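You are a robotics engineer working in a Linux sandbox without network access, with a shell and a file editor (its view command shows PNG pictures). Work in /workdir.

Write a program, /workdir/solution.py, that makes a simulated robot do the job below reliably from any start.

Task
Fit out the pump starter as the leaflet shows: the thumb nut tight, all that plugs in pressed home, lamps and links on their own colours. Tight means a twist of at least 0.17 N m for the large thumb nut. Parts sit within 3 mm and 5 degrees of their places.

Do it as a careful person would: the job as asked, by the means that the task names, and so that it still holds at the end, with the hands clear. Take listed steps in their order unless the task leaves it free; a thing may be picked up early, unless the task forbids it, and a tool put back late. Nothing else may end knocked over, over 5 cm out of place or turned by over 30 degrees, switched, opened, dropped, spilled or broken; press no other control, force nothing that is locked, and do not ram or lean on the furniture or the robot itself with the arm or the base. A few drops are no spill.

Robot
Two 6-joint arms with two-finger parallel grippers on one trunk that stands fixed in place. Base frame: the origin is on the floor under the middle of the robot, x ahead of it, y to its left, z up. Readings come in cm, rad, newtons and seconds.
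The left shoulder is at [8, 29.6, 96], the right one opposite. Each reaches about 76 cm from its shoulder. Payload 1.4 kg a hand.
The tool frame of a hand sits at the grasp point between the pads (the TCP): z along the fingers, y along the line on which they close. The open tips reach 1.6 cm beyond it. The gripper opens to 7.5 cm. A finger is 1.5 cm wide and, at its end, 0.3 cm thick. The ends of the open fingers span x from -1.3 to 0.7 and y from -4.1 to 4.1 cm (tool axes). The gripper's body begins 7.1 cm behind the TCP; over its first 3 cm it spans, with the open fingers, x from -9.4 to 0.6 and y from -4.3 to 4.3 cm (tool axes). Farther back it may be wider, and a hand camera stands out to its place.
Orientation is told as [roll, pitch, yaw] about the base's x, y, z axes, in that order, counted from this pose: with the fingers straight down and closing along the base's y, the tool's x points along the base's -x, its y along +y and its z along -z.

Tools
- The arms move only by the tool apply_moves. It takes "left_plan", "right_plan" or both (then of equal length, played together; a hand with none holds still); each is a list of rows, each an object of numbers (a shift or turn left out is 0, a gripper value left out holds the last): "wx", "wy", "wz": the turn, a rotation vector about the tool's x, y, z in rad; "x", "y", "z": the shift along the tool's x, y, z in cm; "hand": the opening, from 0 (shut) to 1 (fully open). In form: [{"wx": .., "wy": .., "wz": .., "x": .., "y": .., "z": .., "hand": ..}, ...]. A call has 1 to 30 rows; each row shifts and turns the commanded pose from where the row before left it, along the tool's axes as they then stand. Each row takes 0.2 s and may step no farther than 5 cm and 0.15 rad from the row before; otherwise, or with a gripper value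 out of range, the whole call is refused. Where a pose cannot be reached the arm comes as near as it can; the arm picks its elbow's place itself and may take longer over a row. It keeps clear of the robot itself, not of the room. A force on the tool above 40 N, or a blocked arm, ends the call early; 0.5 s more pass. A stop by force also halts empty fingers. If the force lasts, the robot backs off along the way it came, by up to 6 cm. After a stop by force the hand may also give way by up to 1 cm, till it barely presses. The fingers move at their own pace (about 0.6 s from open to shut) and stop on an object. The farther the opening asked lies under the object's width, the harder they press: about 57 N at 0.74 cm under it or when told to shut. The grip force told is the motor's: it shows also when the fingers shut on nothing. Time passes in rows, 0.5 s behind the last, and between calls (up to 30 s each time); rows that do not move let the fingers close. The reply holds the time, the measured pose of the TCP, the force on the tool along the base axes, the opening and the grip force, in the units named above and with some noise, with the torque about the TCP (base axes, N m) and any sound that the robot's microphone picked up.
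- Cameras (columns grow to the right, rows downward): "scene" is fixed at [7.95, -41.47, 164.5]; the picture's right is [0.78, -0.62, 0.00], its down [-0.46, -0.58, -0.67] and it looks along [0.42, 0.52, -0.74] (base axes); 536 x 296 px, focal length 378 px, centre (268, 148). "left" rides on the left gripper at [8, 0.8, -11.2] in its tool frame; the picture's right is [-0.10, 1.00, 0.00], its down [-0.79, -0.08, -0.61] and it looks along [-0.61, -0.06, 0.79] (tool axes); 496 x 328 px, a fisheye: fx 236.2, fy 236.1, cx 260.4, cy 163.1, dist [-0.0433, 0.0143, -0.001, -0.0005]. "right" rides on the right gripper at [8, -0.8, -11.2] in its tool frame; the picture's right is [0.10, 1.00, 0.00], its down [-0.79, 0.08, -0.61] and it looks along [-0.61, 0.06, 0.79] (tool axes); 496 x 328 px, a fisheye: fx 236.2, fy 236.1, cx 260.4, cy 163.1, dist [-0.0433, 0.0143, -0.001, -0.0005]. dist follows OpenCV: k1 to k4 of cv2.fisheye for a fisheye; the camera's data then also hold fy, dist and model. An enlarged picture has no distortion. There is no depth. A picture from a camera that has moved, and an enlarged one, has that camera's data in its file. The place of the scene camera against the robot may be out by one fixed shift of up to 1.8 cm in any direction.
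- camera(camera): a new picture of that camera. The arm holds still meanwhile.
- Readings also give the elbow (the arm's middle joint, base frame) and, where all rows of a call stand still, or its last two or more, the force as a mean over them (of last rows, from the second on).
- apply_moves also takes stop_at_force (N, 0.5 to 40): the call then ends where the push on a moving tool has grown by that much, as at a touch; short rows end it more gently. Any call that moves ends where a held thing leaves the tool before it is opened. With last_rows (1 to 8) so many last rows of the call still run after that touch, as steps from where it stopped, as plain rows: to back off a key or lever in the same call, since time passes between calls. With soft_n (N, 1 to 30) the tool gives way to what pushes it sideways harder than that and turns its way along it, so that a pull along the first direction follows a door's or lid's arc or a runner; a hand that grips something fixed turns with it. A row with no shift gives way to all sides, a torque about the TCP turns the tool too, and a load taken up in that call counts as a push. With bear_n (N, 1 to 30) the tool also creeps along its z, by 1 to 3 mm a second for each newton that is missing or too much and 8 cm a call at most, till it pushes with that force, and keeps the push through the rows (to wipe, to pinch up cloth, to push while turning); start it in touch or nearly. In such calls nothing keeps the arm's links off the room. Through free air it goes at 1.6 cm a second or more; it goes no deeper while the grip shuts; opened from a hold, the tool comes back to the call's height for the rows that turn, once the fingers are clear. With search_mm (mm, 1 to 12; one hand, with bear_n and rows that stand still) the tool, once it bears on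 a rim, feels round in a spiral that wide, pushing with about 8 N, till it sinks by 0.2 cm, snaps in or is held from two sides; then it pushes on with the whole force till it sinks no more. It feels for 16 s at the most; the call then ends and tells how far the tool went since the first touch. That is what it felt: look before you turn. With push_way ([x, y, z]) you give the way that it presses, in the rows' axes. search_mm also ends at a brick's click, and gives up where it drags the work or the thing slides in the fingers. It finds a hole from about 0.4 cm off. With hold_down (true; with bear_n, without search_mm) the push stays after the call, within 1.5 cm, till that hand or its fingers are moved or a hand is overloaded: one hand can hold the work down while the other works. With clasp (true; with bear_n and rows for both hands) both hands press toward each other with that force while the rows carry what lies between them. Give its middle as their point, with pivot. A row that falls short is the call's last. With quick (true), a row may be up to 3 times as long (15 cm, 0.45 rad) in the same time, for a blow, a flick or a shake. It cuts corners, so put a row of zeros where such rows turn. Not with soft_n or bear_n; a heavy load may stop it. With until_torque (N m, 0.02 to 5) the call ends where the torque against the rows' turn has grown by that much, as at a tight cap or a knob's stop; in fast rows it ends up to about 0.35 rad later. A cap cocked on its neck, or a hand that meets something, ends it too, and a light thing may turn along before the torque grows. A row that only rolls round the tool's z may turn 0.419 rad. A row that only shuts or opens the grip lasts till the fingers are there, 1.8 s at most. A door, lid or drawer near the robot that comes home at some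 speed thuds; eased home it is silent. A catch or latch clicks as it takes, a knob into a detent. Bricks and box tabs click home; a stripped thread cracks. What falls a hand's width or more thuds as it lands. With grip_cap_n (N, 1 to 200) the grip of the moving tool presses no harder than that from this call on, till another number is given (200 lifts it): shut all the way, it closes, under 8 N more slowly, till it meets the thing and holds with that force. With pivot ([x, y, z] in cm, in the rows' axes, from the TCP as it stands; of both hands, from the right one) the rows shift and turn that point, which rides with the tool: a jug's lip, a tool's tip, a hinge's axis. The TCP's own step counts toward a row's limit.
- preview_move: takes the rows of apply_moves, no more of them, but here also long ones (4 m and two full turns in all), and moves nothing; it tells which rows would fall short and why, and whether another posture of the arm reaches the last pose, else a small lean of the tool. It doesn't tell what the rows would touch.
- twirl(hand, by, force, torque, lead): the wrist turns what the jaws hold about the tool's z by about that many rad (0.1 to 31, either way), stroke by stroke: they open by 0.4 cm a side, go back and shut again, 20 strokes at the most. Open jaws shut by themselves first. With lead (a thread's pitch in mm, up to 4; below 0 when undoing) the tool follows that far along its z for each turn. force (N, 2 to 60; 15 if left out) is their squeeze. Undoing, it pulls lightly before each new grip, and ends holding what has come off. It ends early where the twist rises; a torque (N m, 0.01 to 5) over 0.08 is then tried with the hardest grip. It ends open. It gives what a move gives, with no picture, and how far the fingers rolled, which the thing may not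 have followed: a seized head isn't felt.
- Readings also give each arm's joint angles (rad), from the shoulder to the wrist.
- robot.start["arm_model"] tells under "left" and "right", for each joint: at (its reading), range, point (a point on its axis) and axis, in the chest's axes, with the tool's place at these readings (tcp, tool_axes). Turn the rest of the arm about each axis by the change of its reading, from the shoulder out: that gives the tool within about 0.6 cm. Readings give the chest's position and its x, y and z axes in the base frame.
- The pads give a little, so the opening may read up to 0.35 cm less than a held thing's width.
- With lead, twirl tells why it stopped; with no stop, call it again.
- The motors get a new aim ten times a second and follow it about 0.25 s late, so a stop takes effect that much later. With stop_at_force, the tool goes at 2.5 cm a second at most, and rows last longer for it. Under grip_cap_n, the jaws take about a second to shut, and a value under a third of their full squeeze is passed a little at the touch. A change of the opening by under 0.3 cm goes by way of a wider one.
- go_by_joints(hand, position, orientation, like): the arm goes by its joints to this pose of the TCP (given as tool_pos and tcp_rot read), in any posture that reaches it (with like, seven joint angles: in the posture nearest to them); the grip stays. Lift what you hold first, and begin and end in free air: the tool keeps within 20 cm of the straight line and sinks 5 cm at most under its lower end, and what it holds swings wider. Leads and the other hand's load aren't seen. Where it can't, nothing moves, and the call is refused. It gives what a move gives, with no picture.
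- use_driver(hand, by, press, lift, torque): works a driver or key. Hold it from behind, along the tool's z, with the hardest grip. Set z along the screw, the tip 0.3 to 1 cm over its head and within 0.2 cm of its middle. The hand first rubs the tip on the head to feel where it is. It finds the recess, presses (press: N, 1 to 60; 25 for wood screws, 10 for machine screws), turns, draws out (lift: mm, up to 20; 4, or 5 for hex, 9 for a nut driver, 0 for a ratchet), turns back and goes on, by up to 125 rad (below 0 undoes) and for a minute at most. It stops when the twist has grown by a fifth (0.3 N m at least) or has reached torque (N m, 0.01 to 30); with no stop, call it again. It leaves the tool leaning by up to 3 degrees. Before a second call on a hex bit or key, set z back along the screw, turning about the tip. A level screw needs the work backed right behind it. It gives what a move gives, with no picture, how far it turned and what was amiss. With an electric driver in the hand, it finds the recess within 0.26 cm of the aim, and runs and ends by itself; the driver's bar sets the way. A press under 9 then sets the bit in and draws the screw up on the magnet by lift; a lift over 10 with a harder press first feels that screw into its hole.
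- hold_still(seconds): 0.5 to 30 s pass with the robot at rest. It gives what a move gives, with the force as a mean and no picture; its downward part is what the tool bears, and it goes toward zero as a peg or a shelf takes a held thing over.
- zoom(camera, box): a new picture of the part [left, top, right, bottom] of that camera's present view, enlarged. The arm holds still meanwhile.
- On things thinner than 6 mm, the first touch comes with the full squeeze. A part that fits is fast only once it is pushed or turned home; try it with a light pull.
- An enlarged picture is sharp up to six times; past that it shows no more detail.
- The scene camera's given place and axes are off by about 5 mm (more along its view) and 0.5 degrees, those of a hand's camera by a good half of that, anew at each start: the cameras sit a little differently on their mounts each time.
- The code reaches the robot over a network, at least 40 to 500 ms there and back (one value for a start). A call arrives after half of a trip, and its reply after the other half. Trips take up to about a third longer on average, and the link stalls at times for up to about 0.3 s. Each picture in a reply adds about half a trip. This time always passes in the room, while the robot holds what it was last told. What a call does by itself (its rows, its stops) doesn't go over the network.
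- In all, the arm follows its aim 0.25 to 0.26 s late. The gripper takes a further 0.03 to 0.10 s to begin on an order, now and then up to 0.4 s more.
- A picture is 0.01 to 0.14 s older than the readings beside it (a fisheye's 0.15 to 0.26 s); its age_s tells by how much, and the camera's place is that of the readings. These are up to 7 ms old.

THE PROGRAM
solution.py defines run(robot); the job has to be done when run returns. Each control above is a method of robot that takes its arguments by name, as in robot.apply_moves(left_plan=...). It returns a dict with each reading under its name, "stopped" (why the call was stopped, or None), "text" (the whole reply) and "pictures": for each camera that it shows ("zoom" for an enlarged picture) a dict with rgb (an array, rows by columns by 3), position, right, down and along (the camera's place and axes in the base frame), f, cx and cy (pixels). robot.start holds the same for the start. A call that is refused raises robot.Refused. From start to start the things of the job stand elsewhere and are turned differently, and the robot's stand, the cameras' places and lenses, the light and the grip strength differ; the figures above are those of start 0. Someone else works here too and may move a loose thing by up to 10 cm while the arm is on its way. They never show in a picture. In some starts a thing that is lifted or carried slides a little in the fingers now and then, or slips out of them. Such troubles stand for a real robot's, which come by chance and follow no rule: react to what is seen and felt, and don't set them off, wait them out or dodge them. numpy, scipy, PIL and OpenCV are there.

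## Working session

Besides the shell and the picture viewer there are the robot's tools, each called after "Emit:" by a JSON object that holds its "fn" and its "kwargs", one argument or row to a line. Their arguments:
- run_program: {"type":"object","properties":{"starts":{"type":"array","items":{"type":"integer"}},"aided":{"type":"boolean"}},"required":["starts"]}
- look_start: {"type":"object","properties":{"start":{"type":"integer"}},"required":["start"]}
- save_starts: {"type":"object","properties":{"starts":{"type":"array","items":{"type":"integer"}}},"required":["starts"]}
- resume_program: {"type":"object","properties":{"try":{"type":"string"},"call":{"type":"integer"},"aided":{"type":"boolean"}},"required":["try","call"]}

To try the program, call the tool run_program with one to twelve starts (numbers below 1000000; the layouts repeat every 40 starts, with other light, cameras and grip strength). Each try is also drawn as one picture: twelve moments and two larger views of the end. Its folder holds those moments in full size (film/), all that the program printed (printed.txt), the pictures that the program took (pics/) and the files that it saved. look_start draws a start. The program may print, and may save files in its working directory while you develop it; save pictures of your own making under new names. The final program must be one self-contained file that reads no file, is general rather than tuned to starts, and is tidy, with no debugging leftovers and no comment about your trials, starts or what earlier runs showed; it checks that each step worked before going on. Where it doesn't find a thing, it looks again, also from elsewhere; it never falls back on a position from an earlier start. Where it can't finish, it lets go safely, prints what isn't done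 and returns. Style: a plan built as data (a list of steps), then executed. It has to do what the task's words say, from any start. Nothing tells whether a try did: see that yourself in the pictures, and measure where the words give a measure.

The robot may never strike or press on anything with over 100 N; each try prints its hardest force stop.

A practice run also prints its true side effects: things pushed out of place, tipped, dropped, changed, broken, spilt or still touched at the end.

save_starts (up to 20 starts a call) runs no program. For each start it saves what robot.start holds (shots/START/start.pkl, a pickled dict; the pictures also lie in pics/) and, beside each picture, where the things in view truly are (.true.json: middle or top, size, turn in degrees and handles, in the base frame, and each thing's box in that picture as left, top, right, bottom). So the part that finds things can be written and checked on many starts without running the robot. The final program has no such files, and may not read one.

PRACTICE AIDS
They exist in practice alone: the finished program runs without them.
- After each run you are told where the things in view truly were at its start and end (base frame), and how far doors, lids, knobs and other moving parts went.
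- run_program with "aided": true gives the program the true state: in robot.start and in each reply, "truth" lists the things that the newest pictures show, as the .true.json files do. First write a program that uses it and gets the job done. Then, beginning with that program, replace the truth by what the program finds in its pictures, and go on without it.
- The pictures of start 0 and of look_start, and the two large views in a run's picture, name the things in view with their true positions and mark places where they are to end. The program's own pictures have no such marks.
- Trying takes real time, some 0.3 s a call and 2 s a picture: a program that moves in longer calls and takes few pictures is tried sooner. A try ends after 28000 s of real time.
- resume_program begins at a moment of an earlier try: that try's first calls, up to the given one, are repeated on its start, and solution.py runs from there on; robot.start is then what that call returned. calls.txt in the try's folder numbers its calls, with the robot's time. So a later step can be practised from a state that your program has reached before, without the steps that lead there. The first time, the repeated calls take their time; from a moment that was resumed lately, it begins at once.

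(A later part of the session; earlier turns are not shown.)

```bash
cd /workdir; cat src/a_geom.py src/a_mat.py src/b_solid.py
```

```text
"""Fits out the pump starter as its leaflet shows.

The hand cameras measure every part against solid models of the kit.  Lengths are in cm, angles in rad,
poses are 4 x 4 matrices, and `a_b` names the pose of b in the frame of a.
"""
import itertools
import math
from collections import namedtuple

import cv2
import numpy as np
from numpy.linalg import inv, norm
from scipy.spatial import ConvexHull
from scipy.spatial.transform import Rotation


class Trouble(Exception):
    """A step did not come out as it should."""


# ---------------------------------------------------------------- poses

DEG = math.pi / 180
AHEAD, LEFT, UP = np.eye(3)
FINGERS_DOWN = np.diag([-1.0, 1.0, -1.0])


def turn(vector):
    return Rotation.from_rotvec(vector).as_matrix()


def turn_vector(rotation):
    return Rotation.from_matrix(rotation).as_rotvec()


def pose(rotation=np.eye(3), place=(0, 0, 0)):
    result = np.eye(4)
    result[:3, :3] = rotation
    result[:3, 3] = place
    return result


def upright(x, y, z=0.0, yaw=0.0):
    return pose(turn([0, 0, yaw]), (x, y, z))


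def yaws(count):
    return [upright(0, 0, 0, 2 * math.pi * k / count) for k in range(count)]


def raised(frame, height):
    return upright(0, 0, height) @ frame


def wrap(angle):
    return (angle + math.pi) % (2 * math.pi) - math.pi


def carry(frame, points):
    return np.asarray(points, float) @ frame[:3, :3].T + frame[:3, 3]


def unit(vectors):
    return vectors / (norm(vectors, axis=-1, keepdims=True) + 1e-12)


def dot(first, second):
    return (first * second).sum(-1)


def nudge(six):
    """The pose made of a shift and a rotation vector."""
    return pose(turn(six[3:]), six[:3])


def six_of(frame):
    return np.r_[frame[:3, 3], turn_vector(frame[:3, :3])]


def difference(first, second):
    """The shift and the rotation vector that lead from the first pose to the second, in the outer frame."""
    return np.r_[second[:3, 3] - first[:3, 3], turn_vector(second[:3, :3] @ first[:3, :3].T)]


def offset_by(frames, sixes):
    """Undoes `difference`, for one pose or for a stack of them."""
    result = np.array(frames)
    result[..., :3, :3] = turn(sixes[..., 3:]) @ frames[..., :3, :3]
    result[..., :3, 3] += sixes[..., :3]
    return result


def between(first, second, step, angle):
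    """Poses that lead evenly from the first (left out) to the second."""
    change = difference(first, second)
    count = math.ceil(max(norm(change[:3]) / step, norm(change[3:]) / angle, 1e-6))
    return [offset_by(first, change * k / count) for k in range(1, count + 1)]


def adjoint(frame):
    """Carries a small nudge given in a frame over to the frame around it."""
    rotation = frame[:3, :3]
    return np.block([[rotation, np.cross(np.eye(3), frame[:3, 3]) @ rotation], [np.zeros((3, 3)), rotation]])


def doubt_about(frame, shift, angle):
    """The covariance of a pose that may be shifted along, and turned about, the axes of the given frame."""
    lever = adjoint(frame) * np.r_[np.broadcast_to(shift, 3), np.broadcast_to(angle, 3)]
    return lever @ lever.T


def tool_rotation(yaw, pitch):
    """Fingers down, leaned outward by pitch, heading along yaw."""
    return turn([0, 0, yaw]) @ turn([0, -pitch, 0]) @ FINGERS_DOWN


def square_axes(columns):
    left, _, right = np.linalg.svd(np.transpose(columns))
    return left @ right


# ---------------------------------------------------------------- materials

MATERIALS = RED, YELLOW, GREEN, BLUE, ORANGE, BLACK, WHITE, PLATE, WOOD, BRASS, STEEL, TABLE = range(12)
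SHINY = -2
LOOK_ALIKE = {STEEL: [WHITE, PLATE], YELLOW: [YELLOW, BRASS], BRASS: [BRASS, YELLOW, WOOD]}
TABLE_RGB = np.array([160.0, 148.0, 120.0])
# Each material's shades once the table is balanced to TABLE_RGB: a share, the mean of colour_features
# and the upper triangle of a whitening matrix.
SHADES = {
    RED: [(0.1, 1.31, -0.20, 3.69, 3.7, -4.5, 4.2, 11.4, 2.2, 4.3),
          (0.9, 1.11, -0.08, 4.15, 8.9, 2.9, 0.4, 20.5, -4.2, 3.6)],
    YELLOW: [(0.1, 0.25, -1.55, 4.22, 13.7, 13.7, 13.6, 4.2, -1.5, 4.2),
             (0.9, 0.18, -1.24, 4.64, 28.4, 7.5, 5.6, 7.2, -1.1, 3.6)],
    GREEN: [(0.1, -0.55, -0.71, 3.78, 3.9, -4.1, -3.9, 13.6, -3.5, 4.0),
            (0.9, -0.59, -0.55, 4.28, 18.6, -9.6, -7.3, 20.7, 8.6, 3.5)],
    BLUE: [(0.1, -0.57, 0.86, 3.34, 8.0, -0.2, -0.1, 8.4, 9.1, 5.0),
           (1.0, -0.43, 0.51, 4.34, 15.7, 9.0, -3.1, 26.6, -2.7, 3.7)],
    ORANGE: [(0.2, 0.66, -0.93, 4.20, 8.1, 20.5, -1.6, 10.3, -2.1, 4.8),
             (0.8, 0.62, -0.76, 4.47, 29.6, 14.8, -1.9, 13.8, -3.9, 4.7)],
    BLACK: [(0.8, -0.03, -0.01, 3.63, 18.4, 3.5, -8.2, 26.1, 2.5, 3.0),
            (0.2, 0.04, -0.08, 3.79, 19.2, 11.2, 6.2, 15.5, -3.3, 4.2)],
    WHITE: [(0.1, 0.13, -0.15, 4.79, 14.5, 11.0, -0.8, 21.9, -4.8, 4.8),
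            (0.3, 0.02, -0.05, 4.60, 30.0, 5.0, 0.0, 26.0, 0.0, 3.5),
            (1.0, 0.03, -0.07, 5.25, 29.2, 6.0, 2.8, 24.3, -4.8, 3.4)],
    PLATE: [(0.1, 0.01, -0.00, 4.26, 24.1, -8.2, 6.8, 25.3, -0.2, 6.0),
            (1.0, -0.08, -0.02, 4.79, 33.3, 3.8, 3.3, 28.7, 0.6, 4.0)],
    WOOD: [(0.1, 0.25, -0.41, 4.26, 28.1, 4.0, -3.5, 21.4, -3.9, 3.7),
           (1.0, 0.24, -0.40, 4.74, 32.4, -1.0, 8.2, 26.8, 2.5, 3.9)],
    BRASS: [(0.4, 0.32, -1.02, 4.15, 25.1, 8.1, 11.8, 12.0, -0.1, 4.2),
            (0.6, 0.25, -0.80, 4.51, 27.2, 18.1, 3.8, 11.9, -2.8, 5.5)],
    TABLE: [(0.1, 0.07, -0.19, 4.03, 28.8, 6.9, -0.7, 26.0, -3.5, 3.0),
            (1.0, 0.07, -0.19, 4.89, 34.8, 5.4, -0.6, 29.9, 2.6, 3.9)],
}


# ---------------------------------------------------------------- solid models

class Solid:
    """A convex piece of one colour: the hull of `points`, grown by the radius `bevel`."""

    def __init__(self, points, colour, bevel=0.0, outlined=True):
        self.points = np.asarray(points, float)
        self.colour, self.bevel, self.outlined = colour, bevel, outlined
        planes = ConvexHull(self.points).equations
        self.planes = planes[np.unique(planes.round(3) + 0.0, axis=0, return_index=True)[1]]
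        self.planes[:, 3] -= bevel
        self.centre = (self.points.min(0) + self.points.max(0)) / 2
        self.radius = norm(self.points - self.centre, axis=1).max() + bevel

    def entry(self, eye, rays, margin=0.0):
        """How far along each unit ray from the eye the solid, grown by margin, begins; inf for a miss."""
        result = np.full(len(rays), np.inf)
        offset = self.centre - eye
        near = offset @ offset - (rays @ offset) ** 2 < (self.radius + 2 * abs(margin)) ** 2
        if near.any():
            slope = rays[near] @ self.planes[:, :3].T
            reach = -(self.planes[:, :3] @ eye + self.planes[:, 3] - margin) / np.where(slope == 0, 1e-12, slope)
            first = np.where(slope < 0, reach, 0).max(1)
            last = np.where(slope >= 0, reach, np.inf).min(1)
            result[near] = np.where(first < last, first, np.inf)
        return result

    def gap(self, points):
        """A lower bound of each point's distance from the solid; below zero inside."""
        return (points @ self.planes[:, :3].T + self.planes[:, 3]).max(-1)

    def outline(self, eye):
        """The silhouette seen from the eye, as pairs of indices into the points."""
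        along = unit(self.centre - eye)
        right = unit(np.cross(along, [0.31, 0.53, 0.79]))
        rays = self.points - eye
        depth = rays @ along
        if depth.min() < 0.5:
            return np.zeros((0, 2), int)
        flat = np.stack([rays @ right, rays @ np.cross(along, right)], 1) / depth[:, None]
        ring = cv2.convexHull((1000 * flat).astype(np.float32), returnPoints=False)[:, 0]
        return np.stack([ring, np.roll(ring, -1)], 1)


Mark = namedtuple("Mark", "points facing colour")
Body = namedtuple("Body", "solids marks", defaults=[()])


def ring_of(x, y, radius, count=32):
    angles = np.arange(count) * 2 * math.pi / count
    return np.stack([x + radius * np.cos(angles), y + radius * np.sin(angles)], 1)


def at_height(outline, z):
    return np.c_[outline, np.full(len(outline), z)]


def block(x, y, length, width, z0, z1, colour, bevel=0.0, corner=0.0):
    """An upright box, `length` along x, with rounded edges and perhaps rounder upright corners."""
    corner = max(corner, bevel)
    outline = []
    for k, (sx, sy) in enumerate([(1, 1), (-1, 1), (-1, -1), (1, -1)]):
        for angle in np.linspace(k, k + 1, 5 if corner > bevel else 1) * math.pi / 2:
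            outline.append([x + sx * (length / 2 - corner) + (corner - bevel) * math.cos(angle),
                            y + sy * (width / 2 - corner) + (corner - bevel) * math.sin(angle)])
    return Solid(np.r_[at_height(outline, z0 + bevel), at_height(outline, z1 - bevel)], colour, bevel)


def lathe(x, y, profile, colour, bevel=0.0):
    """A round piece about an upright axis; the profile lists (radius, height) before the bevel is added."""
    return Solid(np.concatenate([at_height(ring_of(x, y, r), z) for r, z in profile]), colour, bevel)


def drum(x, y, radius, z0, z1, colour, bevel=0.0):
    return lathe(x, y, [(radius - bevel, z0 + bevel), (radius - bevel, z1 - bevel)], colour, bevel)


def circle_mark(x, y, z, radius, colour=None):
    return Mark(at_height(ring_of(x, y, radius, 24), z), UP, colour)


def moved(body, frame):
    solids = [Solid(carry(frame, s.points), s.colour, s.bevel, s.outlined) for s in body.solids]
    return Body(solids, [Mark(carry(frame, m.points), frame[:3, :3] @ m.facing, m.colour) for m in body.marks])


def joined(*bodies):
    return Body([s for b in bodies for s in b.solids], [m for b in bodies for m in b.marks])


def first_hits(scene, eye, rays, margin=0.0, skip=None):
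    """For rays from the eye into a list of (body, pose): the distance to the first solid and its colour."""
    depth, colour = np.full(len(rays), np.inf), np.full(len(rays), -1)
    for body, frame in scene:
        local_eye, local_rays = carry(inv(frame), eye), rays @ frame[:3, :3]
        for solid in body.solids:
            entry = solid.entry(local_eye, local_rays, margin)
            if skip is not None:
                entry[skip == id(solid)] = np.inf
            nearer = entry < depth
            depth[nearer], colour[nearer] = entry[nearer], solid.colour
    return depth, colour
```

```bash
cd /workdir; cat src/c_kit.py
```

```text
# ---------------------------------------------------------------- the kit and the gripper

PIN_LENGTH = 0.9
SOCKET_TOP = 2.46
TRAY_TOP = 1.4
PLATE_TOP = 1.19
CAP_HEIGHT = 6.52
STRAP_THICKNESS = 0.6
STUD = (4.6, 4.6)
STUD_TOP = 9.63

Pinch = namedtuple("Pinch", "centre axis width depths cost", defaults=[0.0])
Spin = namedtuple("Spin", "angle wider cost", defaults=[0.0, 0.0])


class Thing:
    """A rigid thing; `local` is its pose on its holder, or in the room if it stands on the table."""

    def __init__(self, name, body, holder=None, local=None):
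        self.name, self.body, self.holder, self.local = name, body, holder, local

    @property
    def pose(self):
        if self.holder is None:
            return self.local
        outer = self.holder.pose
        return None if outer is None else outer @ self.local


class Part(Thing):
    """A thing to fit: `seat` is its place on the board, and it begins to engage `travel` above that."""

    def __init__(self, name, body, seat, travel, pinches, is_round, holder=None, local=None):
        super().__init__(name, body, holder, local)
        self.seat, self.travel, self.pinches, self.is_round = seat, travel, pinches, is_round
        self.set_down = self.take_up = [Spin(2 * math.pi * k / 36) for k in range(36 if is_round else 1)]


def pins(places, radius):
    return [drum(x, y, radius, -PIN_LENGTH, 0.1, BRASS, 0.04) for x, y in places]


def make_capacitor(name, y, radius, colour):
    body = Body([drum(0, 0, radius, 0, CAP_HEIGHT, colour, 0.14), drum(0, 0, 0.34, 6.4, 7.3, SHINY, 0.1)])
    pinches = [Pinch((0, 0, z), LEFT, 2 * radius, (1.1,), cost) for z, cost in ((5.0, 0.0), (5.6, 0.4))]
    return Part(name, body, upright(STUD[0], y, PLATE_TOP), 1.8, pinches, True)


def make_strap(rest):
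    holes = [circle_mark(0, y, STRAP_THICKNESS, radius) for y, radius in ((-3.2, 0.5), (0, 0.38), (3.2, 0.5))]
    body = Body([block(0, 0, 2.2, 8.8, 0, STRAP_THICKNESS, STEEL, 0.065, 0.64)], holes)
    pinches = [Pinch((0, 0, 0.3), turn([0, lean, 0]) @ AHEAD, 2.2 * math.cos(lean) + 0.6 * abs(math.sin(lean)),
                     np.array([0.3, 0.5, 0.7]) + 0.6 * abs(math.sin(lean)), (lean / (25 * DEG)) ** 2)
               for lean in np.arange(-30, 31, 5) * DEG]
    seat = upright(*STUD, PLATE_TOP + CAP_HEIGHT)
    strap = Part("strap", body, seat, STUD_TOP - seat[2, 3], pinches, False, rest, upright(0, 0, 1.7))
    # Met askew, the loose strap turns into line with the pads as they close.
    strap.take_up = [Spin(skew, 2.2 * (1 / math.cos(skew) - 1 + abs(math.tan(skew))), (skew / (30 * DEG)) ** 2)
                     for skew in np.arange(-50, 51, 10) * DEG]
    return strap


def make_nut():
    body = Body([drum(0, 0, 1.19, 0.37, 1.4, BRASS, 0.08), drum(0, 0, 0.85, 0, 0.42, BRASS, 0.02)],
                [circle_mark(0, 0, 1.4, 0.32)])
    seat = upright(*STUD, PLATE_TOP + CAP_HEIGHT + STRAP_THICKNESS)
    return Part("thumb nut", body, seat, STUD_TOP - seat[2, 3],
                [Pinch((0, 0, 0.9), LEFT, 2.38, (0.3, 0.45, 0.6))], True)


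def make_fuse(name, y, tray, slot):
    body = Body([block(0, 0, 5.0, 2.2, 0, 1.215, WHITE, 0.21), block(0, 0, 3.81, 1.61, 1.1, 3.01, WHITE, 0.31),
                 *pins([(-1.6, 0), (1.6, 0)], 0.17)])
    pinches = [Pinch((0, 0, 2.2), LEFT, 1.61, (0.4, 0.6, 0.8)), Pinch((0, 0, 2.2), AHEAD, 3.81, (0.4, 0.6), 1.0)]
    return Part(name, body, upright(3.79, y, SOCKET_TOP), PIN_LENGTH, pinches, False,
                tray, upright(3.61, slot, TRAY_TOP))


def make_relay(name, y, tray, slot):
    label = Mark(np.array([[-1.08, -1.11, 1.18], [-1.08, 1.11, 1.18], [-1.08, 1.11, 2.81], [-1.08, -1.11, 2.81]]),
                 -AHEAD, STEEL)
    body = Body([block(0, 0, 2.2, 2.8, 0, 0.7, BLACK, 0.08), block(0, 0, 2.16, 2.73, 0.45, 3.52, ORANGE, 0.25),
                 *pins([(x, y) for x in (-0.55, 0.55) for y in (-0.8, 0.8)], 0.14)], [label])
    pinches = [Pinch((0, 0, 2.3), axis, width, (0.9,)) for axis, width in ((LEFT, 2.73), (AHEAD, 2.16))]
    return Part(name, body, upright(-1.6, y, SOCKET_TOP), PIN_LENGTH, pinches, False,
                tray, upright(-4.2, slot, TRAY_TOP))


def make_lamp(name, colour, y, tray, slot):
    dome = lathe(0, 0, [(0.77, 0.8), (0.77, 2.0), (0.665, 2.43), (0.43, 2.575)], colour)
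    body = Body([drum(0, 0, 0.9, 0, 0.8, SHINY, 0.05), dome, *pins([(0, 0)], 0.4)])
    return Part(name, body, upright(-2.19, y, SOCKET_TOP), PIN_LENGTH,
                [Pinch((0, 0, 1.65), LEFT, 1.54, (0.35, 0.5, 0.65))], True, tray, upright(3.0, slot, TRAY_TOP))


def make_link(name, colour, y, tray, slot):
    body = Body([block(0, 0, 1.18, 3.0, 0, 1.2, colour, 0.14), block(0, 0, 1.14, 2.17, 1.1, 2.41, colour, 0.18),
                 *pins([(0, -0.95), (0, 0.95)], 0.2)])
    pinches = [Pinch((0, 0, 1.6), AHEAD, 1.16, (0.6, 0.8)), Pinch((0, 0, 1.95), LEFT, 2.17, (0.3, 0.45), 0.5)]
    return Part(name, body, upright(-5.9, y, SOCKET_TOP), PIN_LENGTH, pinches, False,
                tray, upright(-3.0, slot, TRAY_TOP))


def make_kit():
    """The board, the trays and the parts, by name."""
    fuse_block = Thing("fuse block", Body([block(0, 0, 15.0, 11.2, 0, TRAY_TOP, WOOD, 0.11, 0.27)]))
    lamp_block = Thing("lamp block", Body([block(0, 0, 10.4, 14.0, 0, TRAY_TOP, WOOD, 0.11, 0.27)]))
    rest = Thing("strap rest", Body([block(0, 0, 4.83, 9.97, 0, 0.68, WOOD, 0.02, 0.17),
                                     *(block(0, y, 4.58, 0.82, 0.58, 1.7, WOOD, 0.08) for y in (-1.7, 1.7))]))
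    fuses = [make_fuse("first fuse carrier", -4.2, fuse_block, -2.8),
             make_fuse("second fuse carrier", -8.6, fuse_block, 2.8)]
    relays = [make_relay("first relay", 3.2, fuse_block, -2.8), make_relay("second relay", 8.4, fuse_block, 2.8)]
    lamps = [make_lamp("green lamp", GREEN, -9.39, lamp_block, 4.4),
             make_lamp("yellow lamp", YELLOW, -5.49, lamp_block, -4.4),
             make_lamp("red lamp", RED, -1.59, lamp_block, 0.0)]
    links = [make_link("blue link", BLUE, -4.19, lamp_block, 0.0),
             make_link("yellow link", YELLOW, 1.01, lamp_block, 4.6),
             make_link("red link", RED, 6.2, lamp_block, -4.6)]
    solids = [block(0, 0, 15.6, 23.58, 0.61, PLATE_TOP, PLATE, 0.14, 0.7),
              drum(STUD[0], 7.8, 2.27, 1.16, 3.0, BLACK, 0.12), drum(STUD[0], 1.4, 2.025, 1.16, 3.0, BLACK, 0.12),
              drum(*STUD, 0.29, PLATE_TOP, STUD_TOP, SHINY, 0.1)]
    solids += [block(*p.seat[:2, 3], 5.73, 2.58, 1.16, SOCKET_TOP, WHITE, 0.125) for p in fuses]
    solids += [block(*p.seat[:2, 3], 2.55, 3.15, 1.16, SOCKET_TOP, BLACK, 0.125) for p in relays]
    solids += [drum(*p.seat[:2, 3], 1.23, 1.16, SOCKET_TOP, p.body.solids[1].colour, 0.125) for p in lamps]
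    solids += [block(*p.seat[:2, 3], 1.67, 3.56, 1.16, SOCKET_TOP, p.body.solids[0].colour, 0.125) for p in links]
    things = [Thing("board", Body(solids)), fuse_block, lamp_block, rest,
              make_capacitor("start capacitor", 7.8, 2.0, BLACK), make_capacitor("run capacitor", 1.4, 1.75, WHITE),
              make_strap(rest), make_nut(), *fuses, *relays, *lamps, *links]
    return {thing.name: thing for thing in things}


FINGER_END = 1.56
FINGER_TIP = [(0.48, 0.05, 1.51), (0.48, 0.25, 1.51), (-0.55, 0.05, 1.51), (-0.55, 0.25, 1.51)]
FINGER_KINK = [(0.51, 0.06, -1.21), (0.51, 0.72, -1.21), (-1.66, 0.04, 0.27), (-1.66, 0.29, 0.27)]
FINGER_ROOT = [(0.52, 0.35, -4.5), (0.52, 2.09, -4.5), (-5.96, 0.32, -4.5), (-5.96, 1.27, -4.5)]
FINGER_BASE = [(0.52, 0.45, -7.1), (0.52, 2.9, -7.1), (-8.4, 0.45, -7.1), (-8.4, 2.9, -7.1)]
PALM = Body([block(-4.4, 0, 10.0, 9.6, -10.1, -7.1, BLACK), drum(-4.4, 0, 3.6, -21.0, -10.1, BLACK)])
CAMERA_STALK = Body([Solid(np.r_[block(8.4, 0, 2.6, 4.2, -13.2, -10.4, BLACK).points,
                                 block(-1, 0, 2.0, 3.0, -18.5, -16.0, BLACK).points], BLACK)])


def fingers_at(width):
    """Both fingers in the tool frame; their outline is exact near the tips only."""
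    pieces = [(FINGER_TIP + FINGER_KINK, True), (FINGER_KINK + FINGER_ROOT, True), (FINGER_ROOT + FINGER_BASE, False)]
    return Body([Solid((np.array(points) + [0, width / 2, 0]) * [1, side, 1], BLACK, 0.05, outlined)
                 for side in (1, -1) for points, outlined in pieces])
```

```bash
cd /workdir; cat src/d_vision.py src/e_arm.py
```

```text
# ---------------------------------------------------------------- pictures and model fitting

def colour_features(rgb):
    logs = np.log(np.asarray(rgb, np.float32) + 10)
    return np.stack([logs[..., 0] - logs[..., 1], logs[..., 2] - logs[..., 1], logs.mean(-1)], -1)


def colour_table():
    """For each of 64^3 colours, the probability of each material."""
    levels = np.arange(64) * 4 + 1.5
    features = colour_features(np.stack(np.meshgrid(levels, levels, levels, indexing="ij"), -1).reshape(-1, 3))
    table = np.full((len(features), len(MATERIALS)), 1e-5, np.float32)
    for material, shades in SHADES.items():
        for share, *numbers in shades:
            whiten = np.zeros((3, 3), np.float32)
            whiten[np.triu_indices(3)] = numbers[3:]
            distance = (((features - np.float32(numbers[:3])) @ whiten) ** 2).sum(1)
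            table[:, material] += share * whiten.diagonal().prod() * (1 + distance / 8) ** -5.5
    return table / table.sum(1, keepdims=True)


class Picture:
    """An undistorted picture, with blurred copies of its colours and of its material maps."""
    table = None

    def __init__(self, data, gain=1.0):
        if Picture.table is None:
            Picture.table = colour_table()
        self.rgb, self.f = data["rgb"], data["f"]
        self.centre = np.array([data["cx"], data["cy"]]) - 0.5
        self.size = np.array(self.rgb.shape[1::-1])
        self.smooth = cv2.GaussianBlur(self.rgb.astype(np.float32), (0, 0), 0.8)
        self.set_gain(gain)

    def set_gain(self, gain):
        level = np.clip(self.smooth * gain / 4, 0, 63).astype(np.int32)
        self.index = level[..., 0] * 4096 + level[..., 1] * 64 + level[..., 2]
        self.maps = {}

    def material(self, colour, blur=0.0):
        if (colour, blur) not in self.maps:
            self.maps[colour, blur] = (cv2.GaussianBlur(self.material(colour), (0, 0), blur) if blur else
                                       Picture.table[:, LOOK_ALIKE.get(colour, [colour])].sum(1)[self.index])
        return self.maps[colour, blur]

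    def pixels(self, points):
        return self.f * points[..., :2] / np.maximum(points[..., 2:], 0.1) + self.centre

    def shows(self, pixels, border=2):
        return ((pixels > border) & (pixels < self.size - 1 - border)).all(-1)


def sample(image, pixels):
    return cv2.remap(image, np.ascontiguousarray(pixels, np.float32), None, cv2.INTER_LINEAR, borderMode=cv2.BORDER_REPLICATE)


Edges = namedtuple("Edges", "points outward colours")


def spread(starts, ends, spacing):
    """Evenly spaced places along a chain of segments: the segment and the fraction of each."""
    lengths = norm(ends - starts, axis=1)
    total = np.r_[0, np.cumsum(lengths)]
    count = max(int(total[-1] / spacing), 6)
    places = (np.arange(count) + 0.5) * total[-1] / count
    index = np.searchsorted(total, places) - 1
    return index, (places - total[index]) / lengths[index]


def edge_points(piece, eye, pairs, fractions):
    """Points on the edges of a solid or a mark, and the way that leads outward across the line of sight."""
    starts, ends = piece.points[pairs[:, 0]], piece.points[pairs[:, 1]]
    points = starts + fractions[:, None] * (ends - starts)
    outward = unit(np.cross(ends - starts, points - eye))
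    outward *= np.sign((outward * (points - piece.points.mean(0))).sum(1) + 1e-9)[:, None]
    return points + getattr(piece, "bevel", 0.0) * outward, outward


def body_edges(body, eye, spacing, around=(), in_view=None):
    """Samples of the body's edges that show from the eye, `spacing` rad apart, all in the body's frame."""
    found = [np.zeros((0, 8))]
    for piece in list(body.solids) + list(body.marks):
        solid, middle = isinstance(piece, Solid), piece.points.mean(0)
        if solid:
            pairs = piece.outline(eye) if piece.outlined else []
        else:
            index = np.arange(len(piece.points))
            pairs = np.stack([index, np.roll(index, -1)], 1) if unit(eye - middle) @ piece.facing > 0.15 else []
        if len(pairs):
            index, fractions = spread(*piece.points[pairs.T], spacing * norm(middle - eye))
            labels = [-1 if piece.colour is None else piece.colour, id(piece) if solid else 0]
            found.append(np.c_[np.hstack(edge_points(piece, eye, pairs[index], fractions)),
                               np.tile(labels, (len(index), 1))])
    rows = np.concatenate(found)
    if in_view is not None:
        rows = rows[in_view(rows[:, :3])]
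    points, outward, colours, owners = rows[:, :3], rows[:, 3:6], rows[:, 6].astype(int), rows[:, 7].astype(np.int64)
    own = [(body, np.eye(4))]
    distance, rays = norm(points - eye, axis=1), unit(points - eye)
    keep = first_hits(own, eye, rays, -0.03, owners)[0] > distance - 0.12
    keep &= first_hits(around, eye, rays, 0.06)[0] > distance - 0.6
    behind = first_hits(own + list(around), eye, unit(points + 0.08 * outward - eye), 0.0, owners)[1]
    keep &= (behind != colours) | (colours < 0) | (owners == 0)
    return Edges(points[keep], outward[keep], colours[keep])


def visible_edges(picture, body, cam_body, others, spacing=7.0):
    def in_view(points):
        seen = carry(cam_body, points)
        return picture.shows(picture.pixels(seen), 4) & (seen[:, 2] > 2)

    body_cam = inv(cam_body)
    around = [(other, body_cam @ frame) for other, frame in others]
    return body_edges(body, body_cam[:3, 3], spacing / picture.f, around, in_view)


def project_edges(picture, edges, cam_body):
    points = carry(cam_body, edges.points)
    pixels = picture.pixels(points)
    outward = edges.outward @ cam_body[:3, :3].T
    return points, pixels, unit(outward[:, :2])


def find_edges(picture, pixels, normals, colours, stride, reach=6):
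    """Looks across each predicted edge; returns the distance to the real one in pixels, and a weight."""
    steps = np.arange(-reach - 2, reach + 3) * stride
    lines = pixels[:, None] + steps[None, :, None] * normals[:, None]
    inside = np.full(lines.shape[:2], 0.5, np.float32)
    for colour in np.unique(colours[colours >= 0]):
        inside[colours == colour] = sample(picture.material(colour, 0.5 * stride), lines[colours == colour])
    inside[~picture.shows(lines, 0)] = np.nan
    drop = np.nan_to_num(np.clip(inside[:, :-4] - inside[:, 4:], 0, 1))
    if stride > 1.5:
        strength = np.nan_to_num(np.clip(inside[:, 1:-3] - inside[:, 3:-1], 0, 1))
        score = strength
    else:
        sideways = normals[:, None, ::-1] * [1.5, -1.5]
        shade = np.sqrt(sum(sample(picture.smooth, lines + k * sideways) for k in (-1, 0, 1)) / 3 + 10)
        strength = norm(shade[:, 3:-1] - shade[:, 1:-3], axis=2)
        score = strength / (strength + 0.6) * np.where(colours[:, None] < 0, 0.7, 0.25 + 0.75 * drop)
    peaks = (strength[:, 1:-1] >= strength[:, :-2]) & (strength[:, 1:-1] > strength[:, 2:])
    rating = score[:, 1:-1] * peaks * np.exp(-0.5 * (np.arange(1 - reach, reach) / (0.6 * reach)) ** 2)
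    best, rows = rating.argmax(1) + 1, np.arange(len(pixels))
    before, here, after = (strength[rows, best + k] for k in (-1, 0, 1))
    fine = np.clip(0.5 * (before - after) / np.minimum(before - 2 * here + after, -1e-6), -0.5, 0.5)
    return (best - reach + fine) * stride, score[rows, best] * peaks[rows, best - 1]


def pixel_slopes(picture, edges, cam_body):
    """How a small nudge of the body, in its own frame, moves each edge along its normal in the picture."""
    points, _, normals = project_edges(picture, edges, cam_body)
    slope = np.c_[normals, -(normals * points[:, :2]).sum(1) / points[:, 2]] * picture.f / points[:, 2:]
    slope = slope @ cam_body[:3, :3]
    return np.c_[slope, np.cross(edges.points, slope)]


def colour_along(picture, pixels, colours, blur=0.0):
    """The probability of each sample's own material; the last axis of pixels but one runs over the samples."""
    result = np.ones(pixels.shape[:-1], np.float32)
    for colour in np.unique(colours[colours >= 0]):
        result[:, colours == colour] = sample(picture.material(colour, blur), pixels[:, colours == colour])
    return result


Fit = namedtuple("Fit", "pose quality count doubt")
COARSE, FINE = (8, 4, 2, 1, 1), (3, 1, 1)


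def fit_pose(pictures, body, guess, doubt, others=(), strides=COARSE):
    """Refines the body's pose in the camera frame; `doubt` is the guess's covariance in the body's frame."""
    current, prior = guess, inv(doubt)
    for stride in strides:
        found = []
        for picture in pictures:
            edges = visible_edges(picture, body, current, others)
            if len(edges.points):
                _, pixels, normals = project_edges(picture, edges, current)
                found.append((pixel_slopes(picture, edges, current),
                              *find_edges(picture, pixels, normals, edges.colours, stride),
                              colour_along(picture, (pixels - 3 * normals)[None], edges.colours)[0]))
        if not found:
            return Fit(guess, 0.0, 0, doubt)
        slopes, misses, weights, tints = map(np.concatenate, zip(*found))
        step, strayed = np.zeros(6), six_of(inv(guess) @ current)
        for scale in np.array([3, 2, 1.4, 1, 0.8, 0.8]) * stride:
            trust = weights / (1 + ((misses - slopes @ step) / scale) ** 2) ** 2 / (1.5 * stride) ** 2
            information = slopes.T @ (slopes * trust[:, None]) + prior
            step = np.linalg.solve(information, slopes.T @ (trust * misses) - prior @ strayed)
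        current = current @ nudge(step)
    agree = (np.abs(misses - slopes @ step) < 1.8) & (weights > 0.1) & (tints > 0.1)
    return Fit(current, agree.mean(), int(agree.sum()), inv(information))


def covered(picture, scene, margin):
    """A map of the pixels that the bodies, given in the camera frame, take up."""
    grid = np.stack(np.meshgrid(*(np.arange(1.5, size, 4) for size in picture.size)), -1)
    rays = unit(np.dstack([(grid - picture.centre) / picture.f, np.ones(grid.shape[:2])]))
    hit = np.isfinite(first_hits(scene, np.zeros(3), rays.reshape(-1, 3), margin)[0])
    return cv2.resize(hit.reshape(grid.shape[:2]).astype(np.float32), tuple(picture.size.tolist()))


def radius_of(body):
    return max(norm(solid.points[:, :2], axis=1).max() for solid in body.solids)


def polar_places(near, far, step):
    """Frames spread over a ring about the origin, each with its x pointing outward."""
    ranges = np.arange(near, far, step)
    turns = [np.arange(-math.pi, math.pi, step / r) for r in ranges]
    ranges, turns = np.repeat(ranges, [len(t) for t in turns]), np.concatenate(turns)
    frames = np.tile(np.eye(4), (len(turns), 1, 1))
    frames[:, :3, :3] = turn(turns[:, None] * UP)
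    frames[:, :3, 3] = ranges[:, None] * frames[:, :3, 0]
    return frames


def search_plane(picture, camera, body, rests, level, hidden, count=4):
    """The poses on a level plane at which the body's coloured outline best matches the picture, with their scores."""
    def pixels_of(frames, points):
        seen = (inv(camera)[:3] @ frames).astype(np.float32).reshape(-1, 4) @ np.float32(np.c_[points, np.ones(len(points))].T)
        x, y, z = seen.reshape(len(frames), 3, -1).transpose(1, 0, 2)
        scale = picture.f / np.maximum(z, 0.1)
        return np.dstack([x * scale + float(picture.centre[0]), y * scale + float(picture.centre[1])])

    radius = radius_of(body)
    step, inset = 0.35 + radius / 20, 0.3 + radius / 35
    clear = cv2.copyMakeBorder(1 - hidden[1:-1, 1:-1], 1, 1, 1, 1, cv2.BORDER_CONSTANT, value=0)
    tinted = sum(picture.material(colour) for colour in {s.colour for s in body.solids if s.colour >= 0})
    tinted = cv2.dilate(tinted * clear, np.ones((5, 5))) * clear
    floor = np.maximum(picture.material(TABLE, 1.0), hidden)
    middle = carry(rests[0], np.mean([solid.centre for solid in body.solids], 0))
    found = []
    for near, far in ((1, 14), (14, 25), (25, 40), (40, 60), (60, 80)):
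        frames = upright(*camera[:2, 3], level) @ polar_places(near, far, step)
        frames = frames[tinted[tuple(np.clip(pixels_of(frames, [middle * UP])[:, 0], 0, picture.size - 1).astype(int).T[::-1])] > 0.4]
        eye = np.array([-(near + far) / 2, 0, camera[2, 3] - level])
        blur = round(0.4 * step * picture.f / norm(eye), 1)
        for rest in rests if len(frames) else ():
            edges = body_edges(body, carry(inv(rest), eye), (0.25 + radius / 6) / norm(eye))
            chosen = np.flatnonzero(edges.colours >= 0)
            points, outward, shades = (field[chosen[::len(chosen) // 60 + 1]] for field in edges)
            points, outward = carry(rest, points), outward @ rest[:3, :3].T
            inner, outer = pixels_of(frames, points - inset * outward), pixels_of(frames, points + inset * outward)
            contrast = colour_along(picture, inner, shades, blur)
            contrast -= colour_along(picture, outer, shades, blur) * sample(clear, outer)
            lowest = np.argsort(points[:, 2] + 0.3 * points[:, 0])[:len(points) // 4 + 1]
            apron = sample(floor, pixels_of(frames, points[lowest] + (inset + 0.6) * outward[lowest]))
            scores = (contrast * sample(clear, inner)).mean(1) + 0.3 * apron.mean(1)
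            found += [(scores[k], frames[k] @ rest) for k in np.argsort(-scores)[:25]]
    best = []
    for score, frame in sorted(found, key=lambda item: -item[0])[:300]:
        changes = (difference(frame, other) for _, other in best)
        if len(best) < count and all(norm(c[:3]) > 1.5 or len(rests) > 1 and norm(c[3:]) > 0.5 for c in changes):
            best.append((score, frame))
    return best


# ---------------------------------------------------------------- the arms

def read_pose(reply, side):
    return pose(Rotation.from_euler("xyz", reply[side + "_tcp_rot"]).as_matrix() @ FINGERS_DOWN,
                reply[side + "_tool_pos"])


def camera_pose(data):
    return pose(square_axes([data["right"], data["down"], data["along"]]), data["position"])


class Arm:
    """The joints of one arm in closed form: a swivel, three parallel hinges, a wrist hinge and a roll."""
    STIFFNESS = np.array([8000, 8000, 8000, 1000, 1000, 1000])

    def __init__(self, start, side):
        model = start["arm_model"][side]
        chest = pose(square_axes(start["chest axes"]), start["chest position"])
        joints = [k for k, (low, high) in enumerate(model["range"]) if high > low]
        self.ranges = np.array(model["range"])[joints]
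        points = carry(chest, model["point"])[joints]
        axes = unit(np.array(model["axis"])[joints] @ chest[:3, :3].T)
        tool = chest @ pose(square_axes(model["tool_axes"]), model["tcp"])
        wrist = points[5] + axes[5] * ((points[4] - points[5]) @ axes[5])
        self.wrist = carry(inv(tool), wrist)
        self.base = np.r_[points[0, :2], points[1, 2]]
        self.lengths = norm(np.diff([self.base, *points[1:4], wrist], axis=0), axis=1)
        angles, own_axes = self.chain(tool[None])[:2]
        self.reference, self.signs = angles[0], np.sign(dot(own_axes[0], axes))
        self.readings = np.array(model["at"])[joints]

    def chain(self, tools):
        """For a stack of tool poses: the joints' angles, axes and points, and the reach left over."""
        offset, upper, lower, link = self.lengths
        across, along = tools[:, :3, 0], tools[:, :3, 2]
        wrist = tools[:, :3, :3] @ self.wrist + tools[:, :3, 3]
        out = unit((wrist - self.base) * [1, 1, 0])
        normal = np.cross(UP, out)
        last = unit(along - dot(along, normal)[:, None] * normal)
        shoulder, hinge, hinge_axis = self.base + offset * out, wrist - link * last, np.cross(normal, last)
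        span = norm(hinge - shoulder, axis=1)
        rise = np.arctan2((hinge - shoulder)[:, 2], dot(hinge - shoulder, out))
        bends = [np.arccos(np.clip((a * a + span ** 2 - b * b) / (2 * a * span), -1, 1))
                 for a, b in ((upper, lower), (lower, upper))]
        elbow = shoulder + upper * (np.cos(rise + bends[0])[:, None] * out + np.sin(rise + bends[0])[:, None] * UP)
        angles = [np.arctan2(out[:, 1], out[:, 0]), -rise - bends[0], bends[0] + bends[1],
                  rise - bends[1] - np.arctan2(last[:, 2], dot(last, out)),
                  np.arctan2(-dot(along, normal), dot(along, last)),
                  np.arctan2(dot(np.cross(hinge_axis, across), along), dot(hinge_axis, across))]
        axes = [UP + 0 * out, normal, normal, normal, hinge_axis, along]
        points = [self.base + 0 * out, shoulder, elbow, hinge, wrist, wrist]
        return np.stack(angles, 1), np.stack(axes, 1), np.stack(points, 1), upper + lower - span

    def slack(self, tools):
        """How much reach (cm) and how much turn of the most strained joint (rad) each pose leaves."""
        angles, _, _, reach = self.chain(tools)
        readings = self.readings + self.signs * wrap(angles - self.reference)
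        return reach, np.minimum(readings - self.ranges[:, 0], self.ranges[:, 1] - readings).min(1)

    def jacobians(self, tools):
        angles, axes, points, _ = self.chain(tools)
        return np.concatenate([np.cross(axes, tools[:, None, :3, 3] - points), axes], 2).transpose(0, 2, 1), angles

    def bent(self, tool, changes):
        """The tool's pose once each joint has turned on by so much."""
        _, axes, points, _ = self.chain(tool[None])
        for rotation, point in zip(turn(axes[0] * changes[:, None])[::-1], points[0, ::-1]):
            tool = pose(rotation, point - rotation @ point) @ tool
        return tool

    def give(self, tool, point, force, torque=(0, 0, 0)):
        """How far each soft joint must be aimed ahead to push with a force (N) at a point, and a torque (N cm)."""
        wrench = np.r_[force, np.cross(point - tool[:3, 3], force) + torque]
        return self.jacobians(tool[None])[0][0].T @ wrench / self.STIFFNESS


class PoseErrors:
    """Learns from sightings where the tool truly is for each reading: a Gaussian process over the joints."""
    SMOOTH = np.diag([0.13] * 3 + [0.003] * 3) ** 2
    RECENT = np.diag([0.05] * 3 + [0.002] * 3) ** 2
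    NOISE = np.diag([0.01] * 3 + [0.0005] * 3) ** 2

    def __init__(self, arm):
        self.arm, self.sightings = arm, []
        self.pivot = arm.base * [1, 0, 1] + 30 * AHEAD

    def features(self, tools):
        jacobians, angles = self.arm.jacobians(tools)
        rigid = np.zeros((len(tools), 6, 12))
        rigid[:, :3, :3] = 0.15 * tools[:, :3, :3]
        rigid[:, 3:, 3:6] = 0.003 * tools[:, :3, :3]
        rigid[:, :3, 6:9] = np.eye(3)
        rigid[:, :3, 9:] = np.cross(np.eye(3), tools[:, None, :3, 3] - self.pivot).transpose(0, 2, 1)
        rigid[:, 3:, 9:] = np.eye(3)
        rigid[:, :, 9:] *= [0.003, 0.003, 0.05]
        shapes = [0.021 + 0 * angles, 0.0033 * np.sin(angles), 0.0033 * np.cos(angles)]
        return np.concatenate([rigid] + [jacobians * shape[:, None] for shape in shapes], 2), angles

    def likeness(self, angles):
        return np.exp(-((angles[:, None] - self.angles) ** 2).sum(2))

    def learn(self, read, true, doubt):
        """Takes in one sighting; `doubt` is the covariance of the true pose in its own frame."""
        lever = adjoint(pose(true[:3, :3]))
        error, doubt = difference(read, true), lever @ doubt @ lever.T + self.NOISE
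        if self.sightings and self.sightings[-1][0] is read:
            _, earlier, earlier_doubt = self.sightings.pop()
            gain = earlier_doubt @ inv(earlier_doubt + doubt)
            error, doubt = earlier + gain @ (error - earlier), gain @ doubt
        self.sightings.append((read, error, doubt))
        reads, errors, doubts = map(np.array, zip(*self.sightings))
        features, self.angles = self.features(reads)
        features, order = features.reshape(6 * len(reads), -1), np.arange(len(reads))
        recency = 0.6 ** np.abs(order[:, None] - order)
        kernel = features @ features.T + np.kron(self.likeness(self.angles), self.SMOOTH) + np.kron(recency, self.RECENT)
        for k, noise in enumerate(doubts):
            kernel[6 * k:6 * k + 6, 6 * k:6 * k + 6] += noise
        weights = np.linalg.solve(kernel, errors.ravel())
        self.linear = features.T @ weights
        self.local = weights.reshape(-1, 6) @ self.SMOOTH
        self.latest = recency[-1] @ weights.reshape(-1, 6) @ self.RECENT

    def errors(self, reads):
        if not self.sightings:
            return np.zeros((len(reads), 6))
        features, angles = self.features(reads)
        return features @ self.linear + self.likeness(angles) @ self.local + self.latest

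    def true(self, read):
        return offset_by(read, self.errors(read[None])[0])

    def reads(self, tools, rounds=3):
        """The readings at which the tool truly has each of these poses."""
        reads = tools
        for _ in range(rounds):
            reads = offset_by(tools, -self.errors(reads))
        return reads
```

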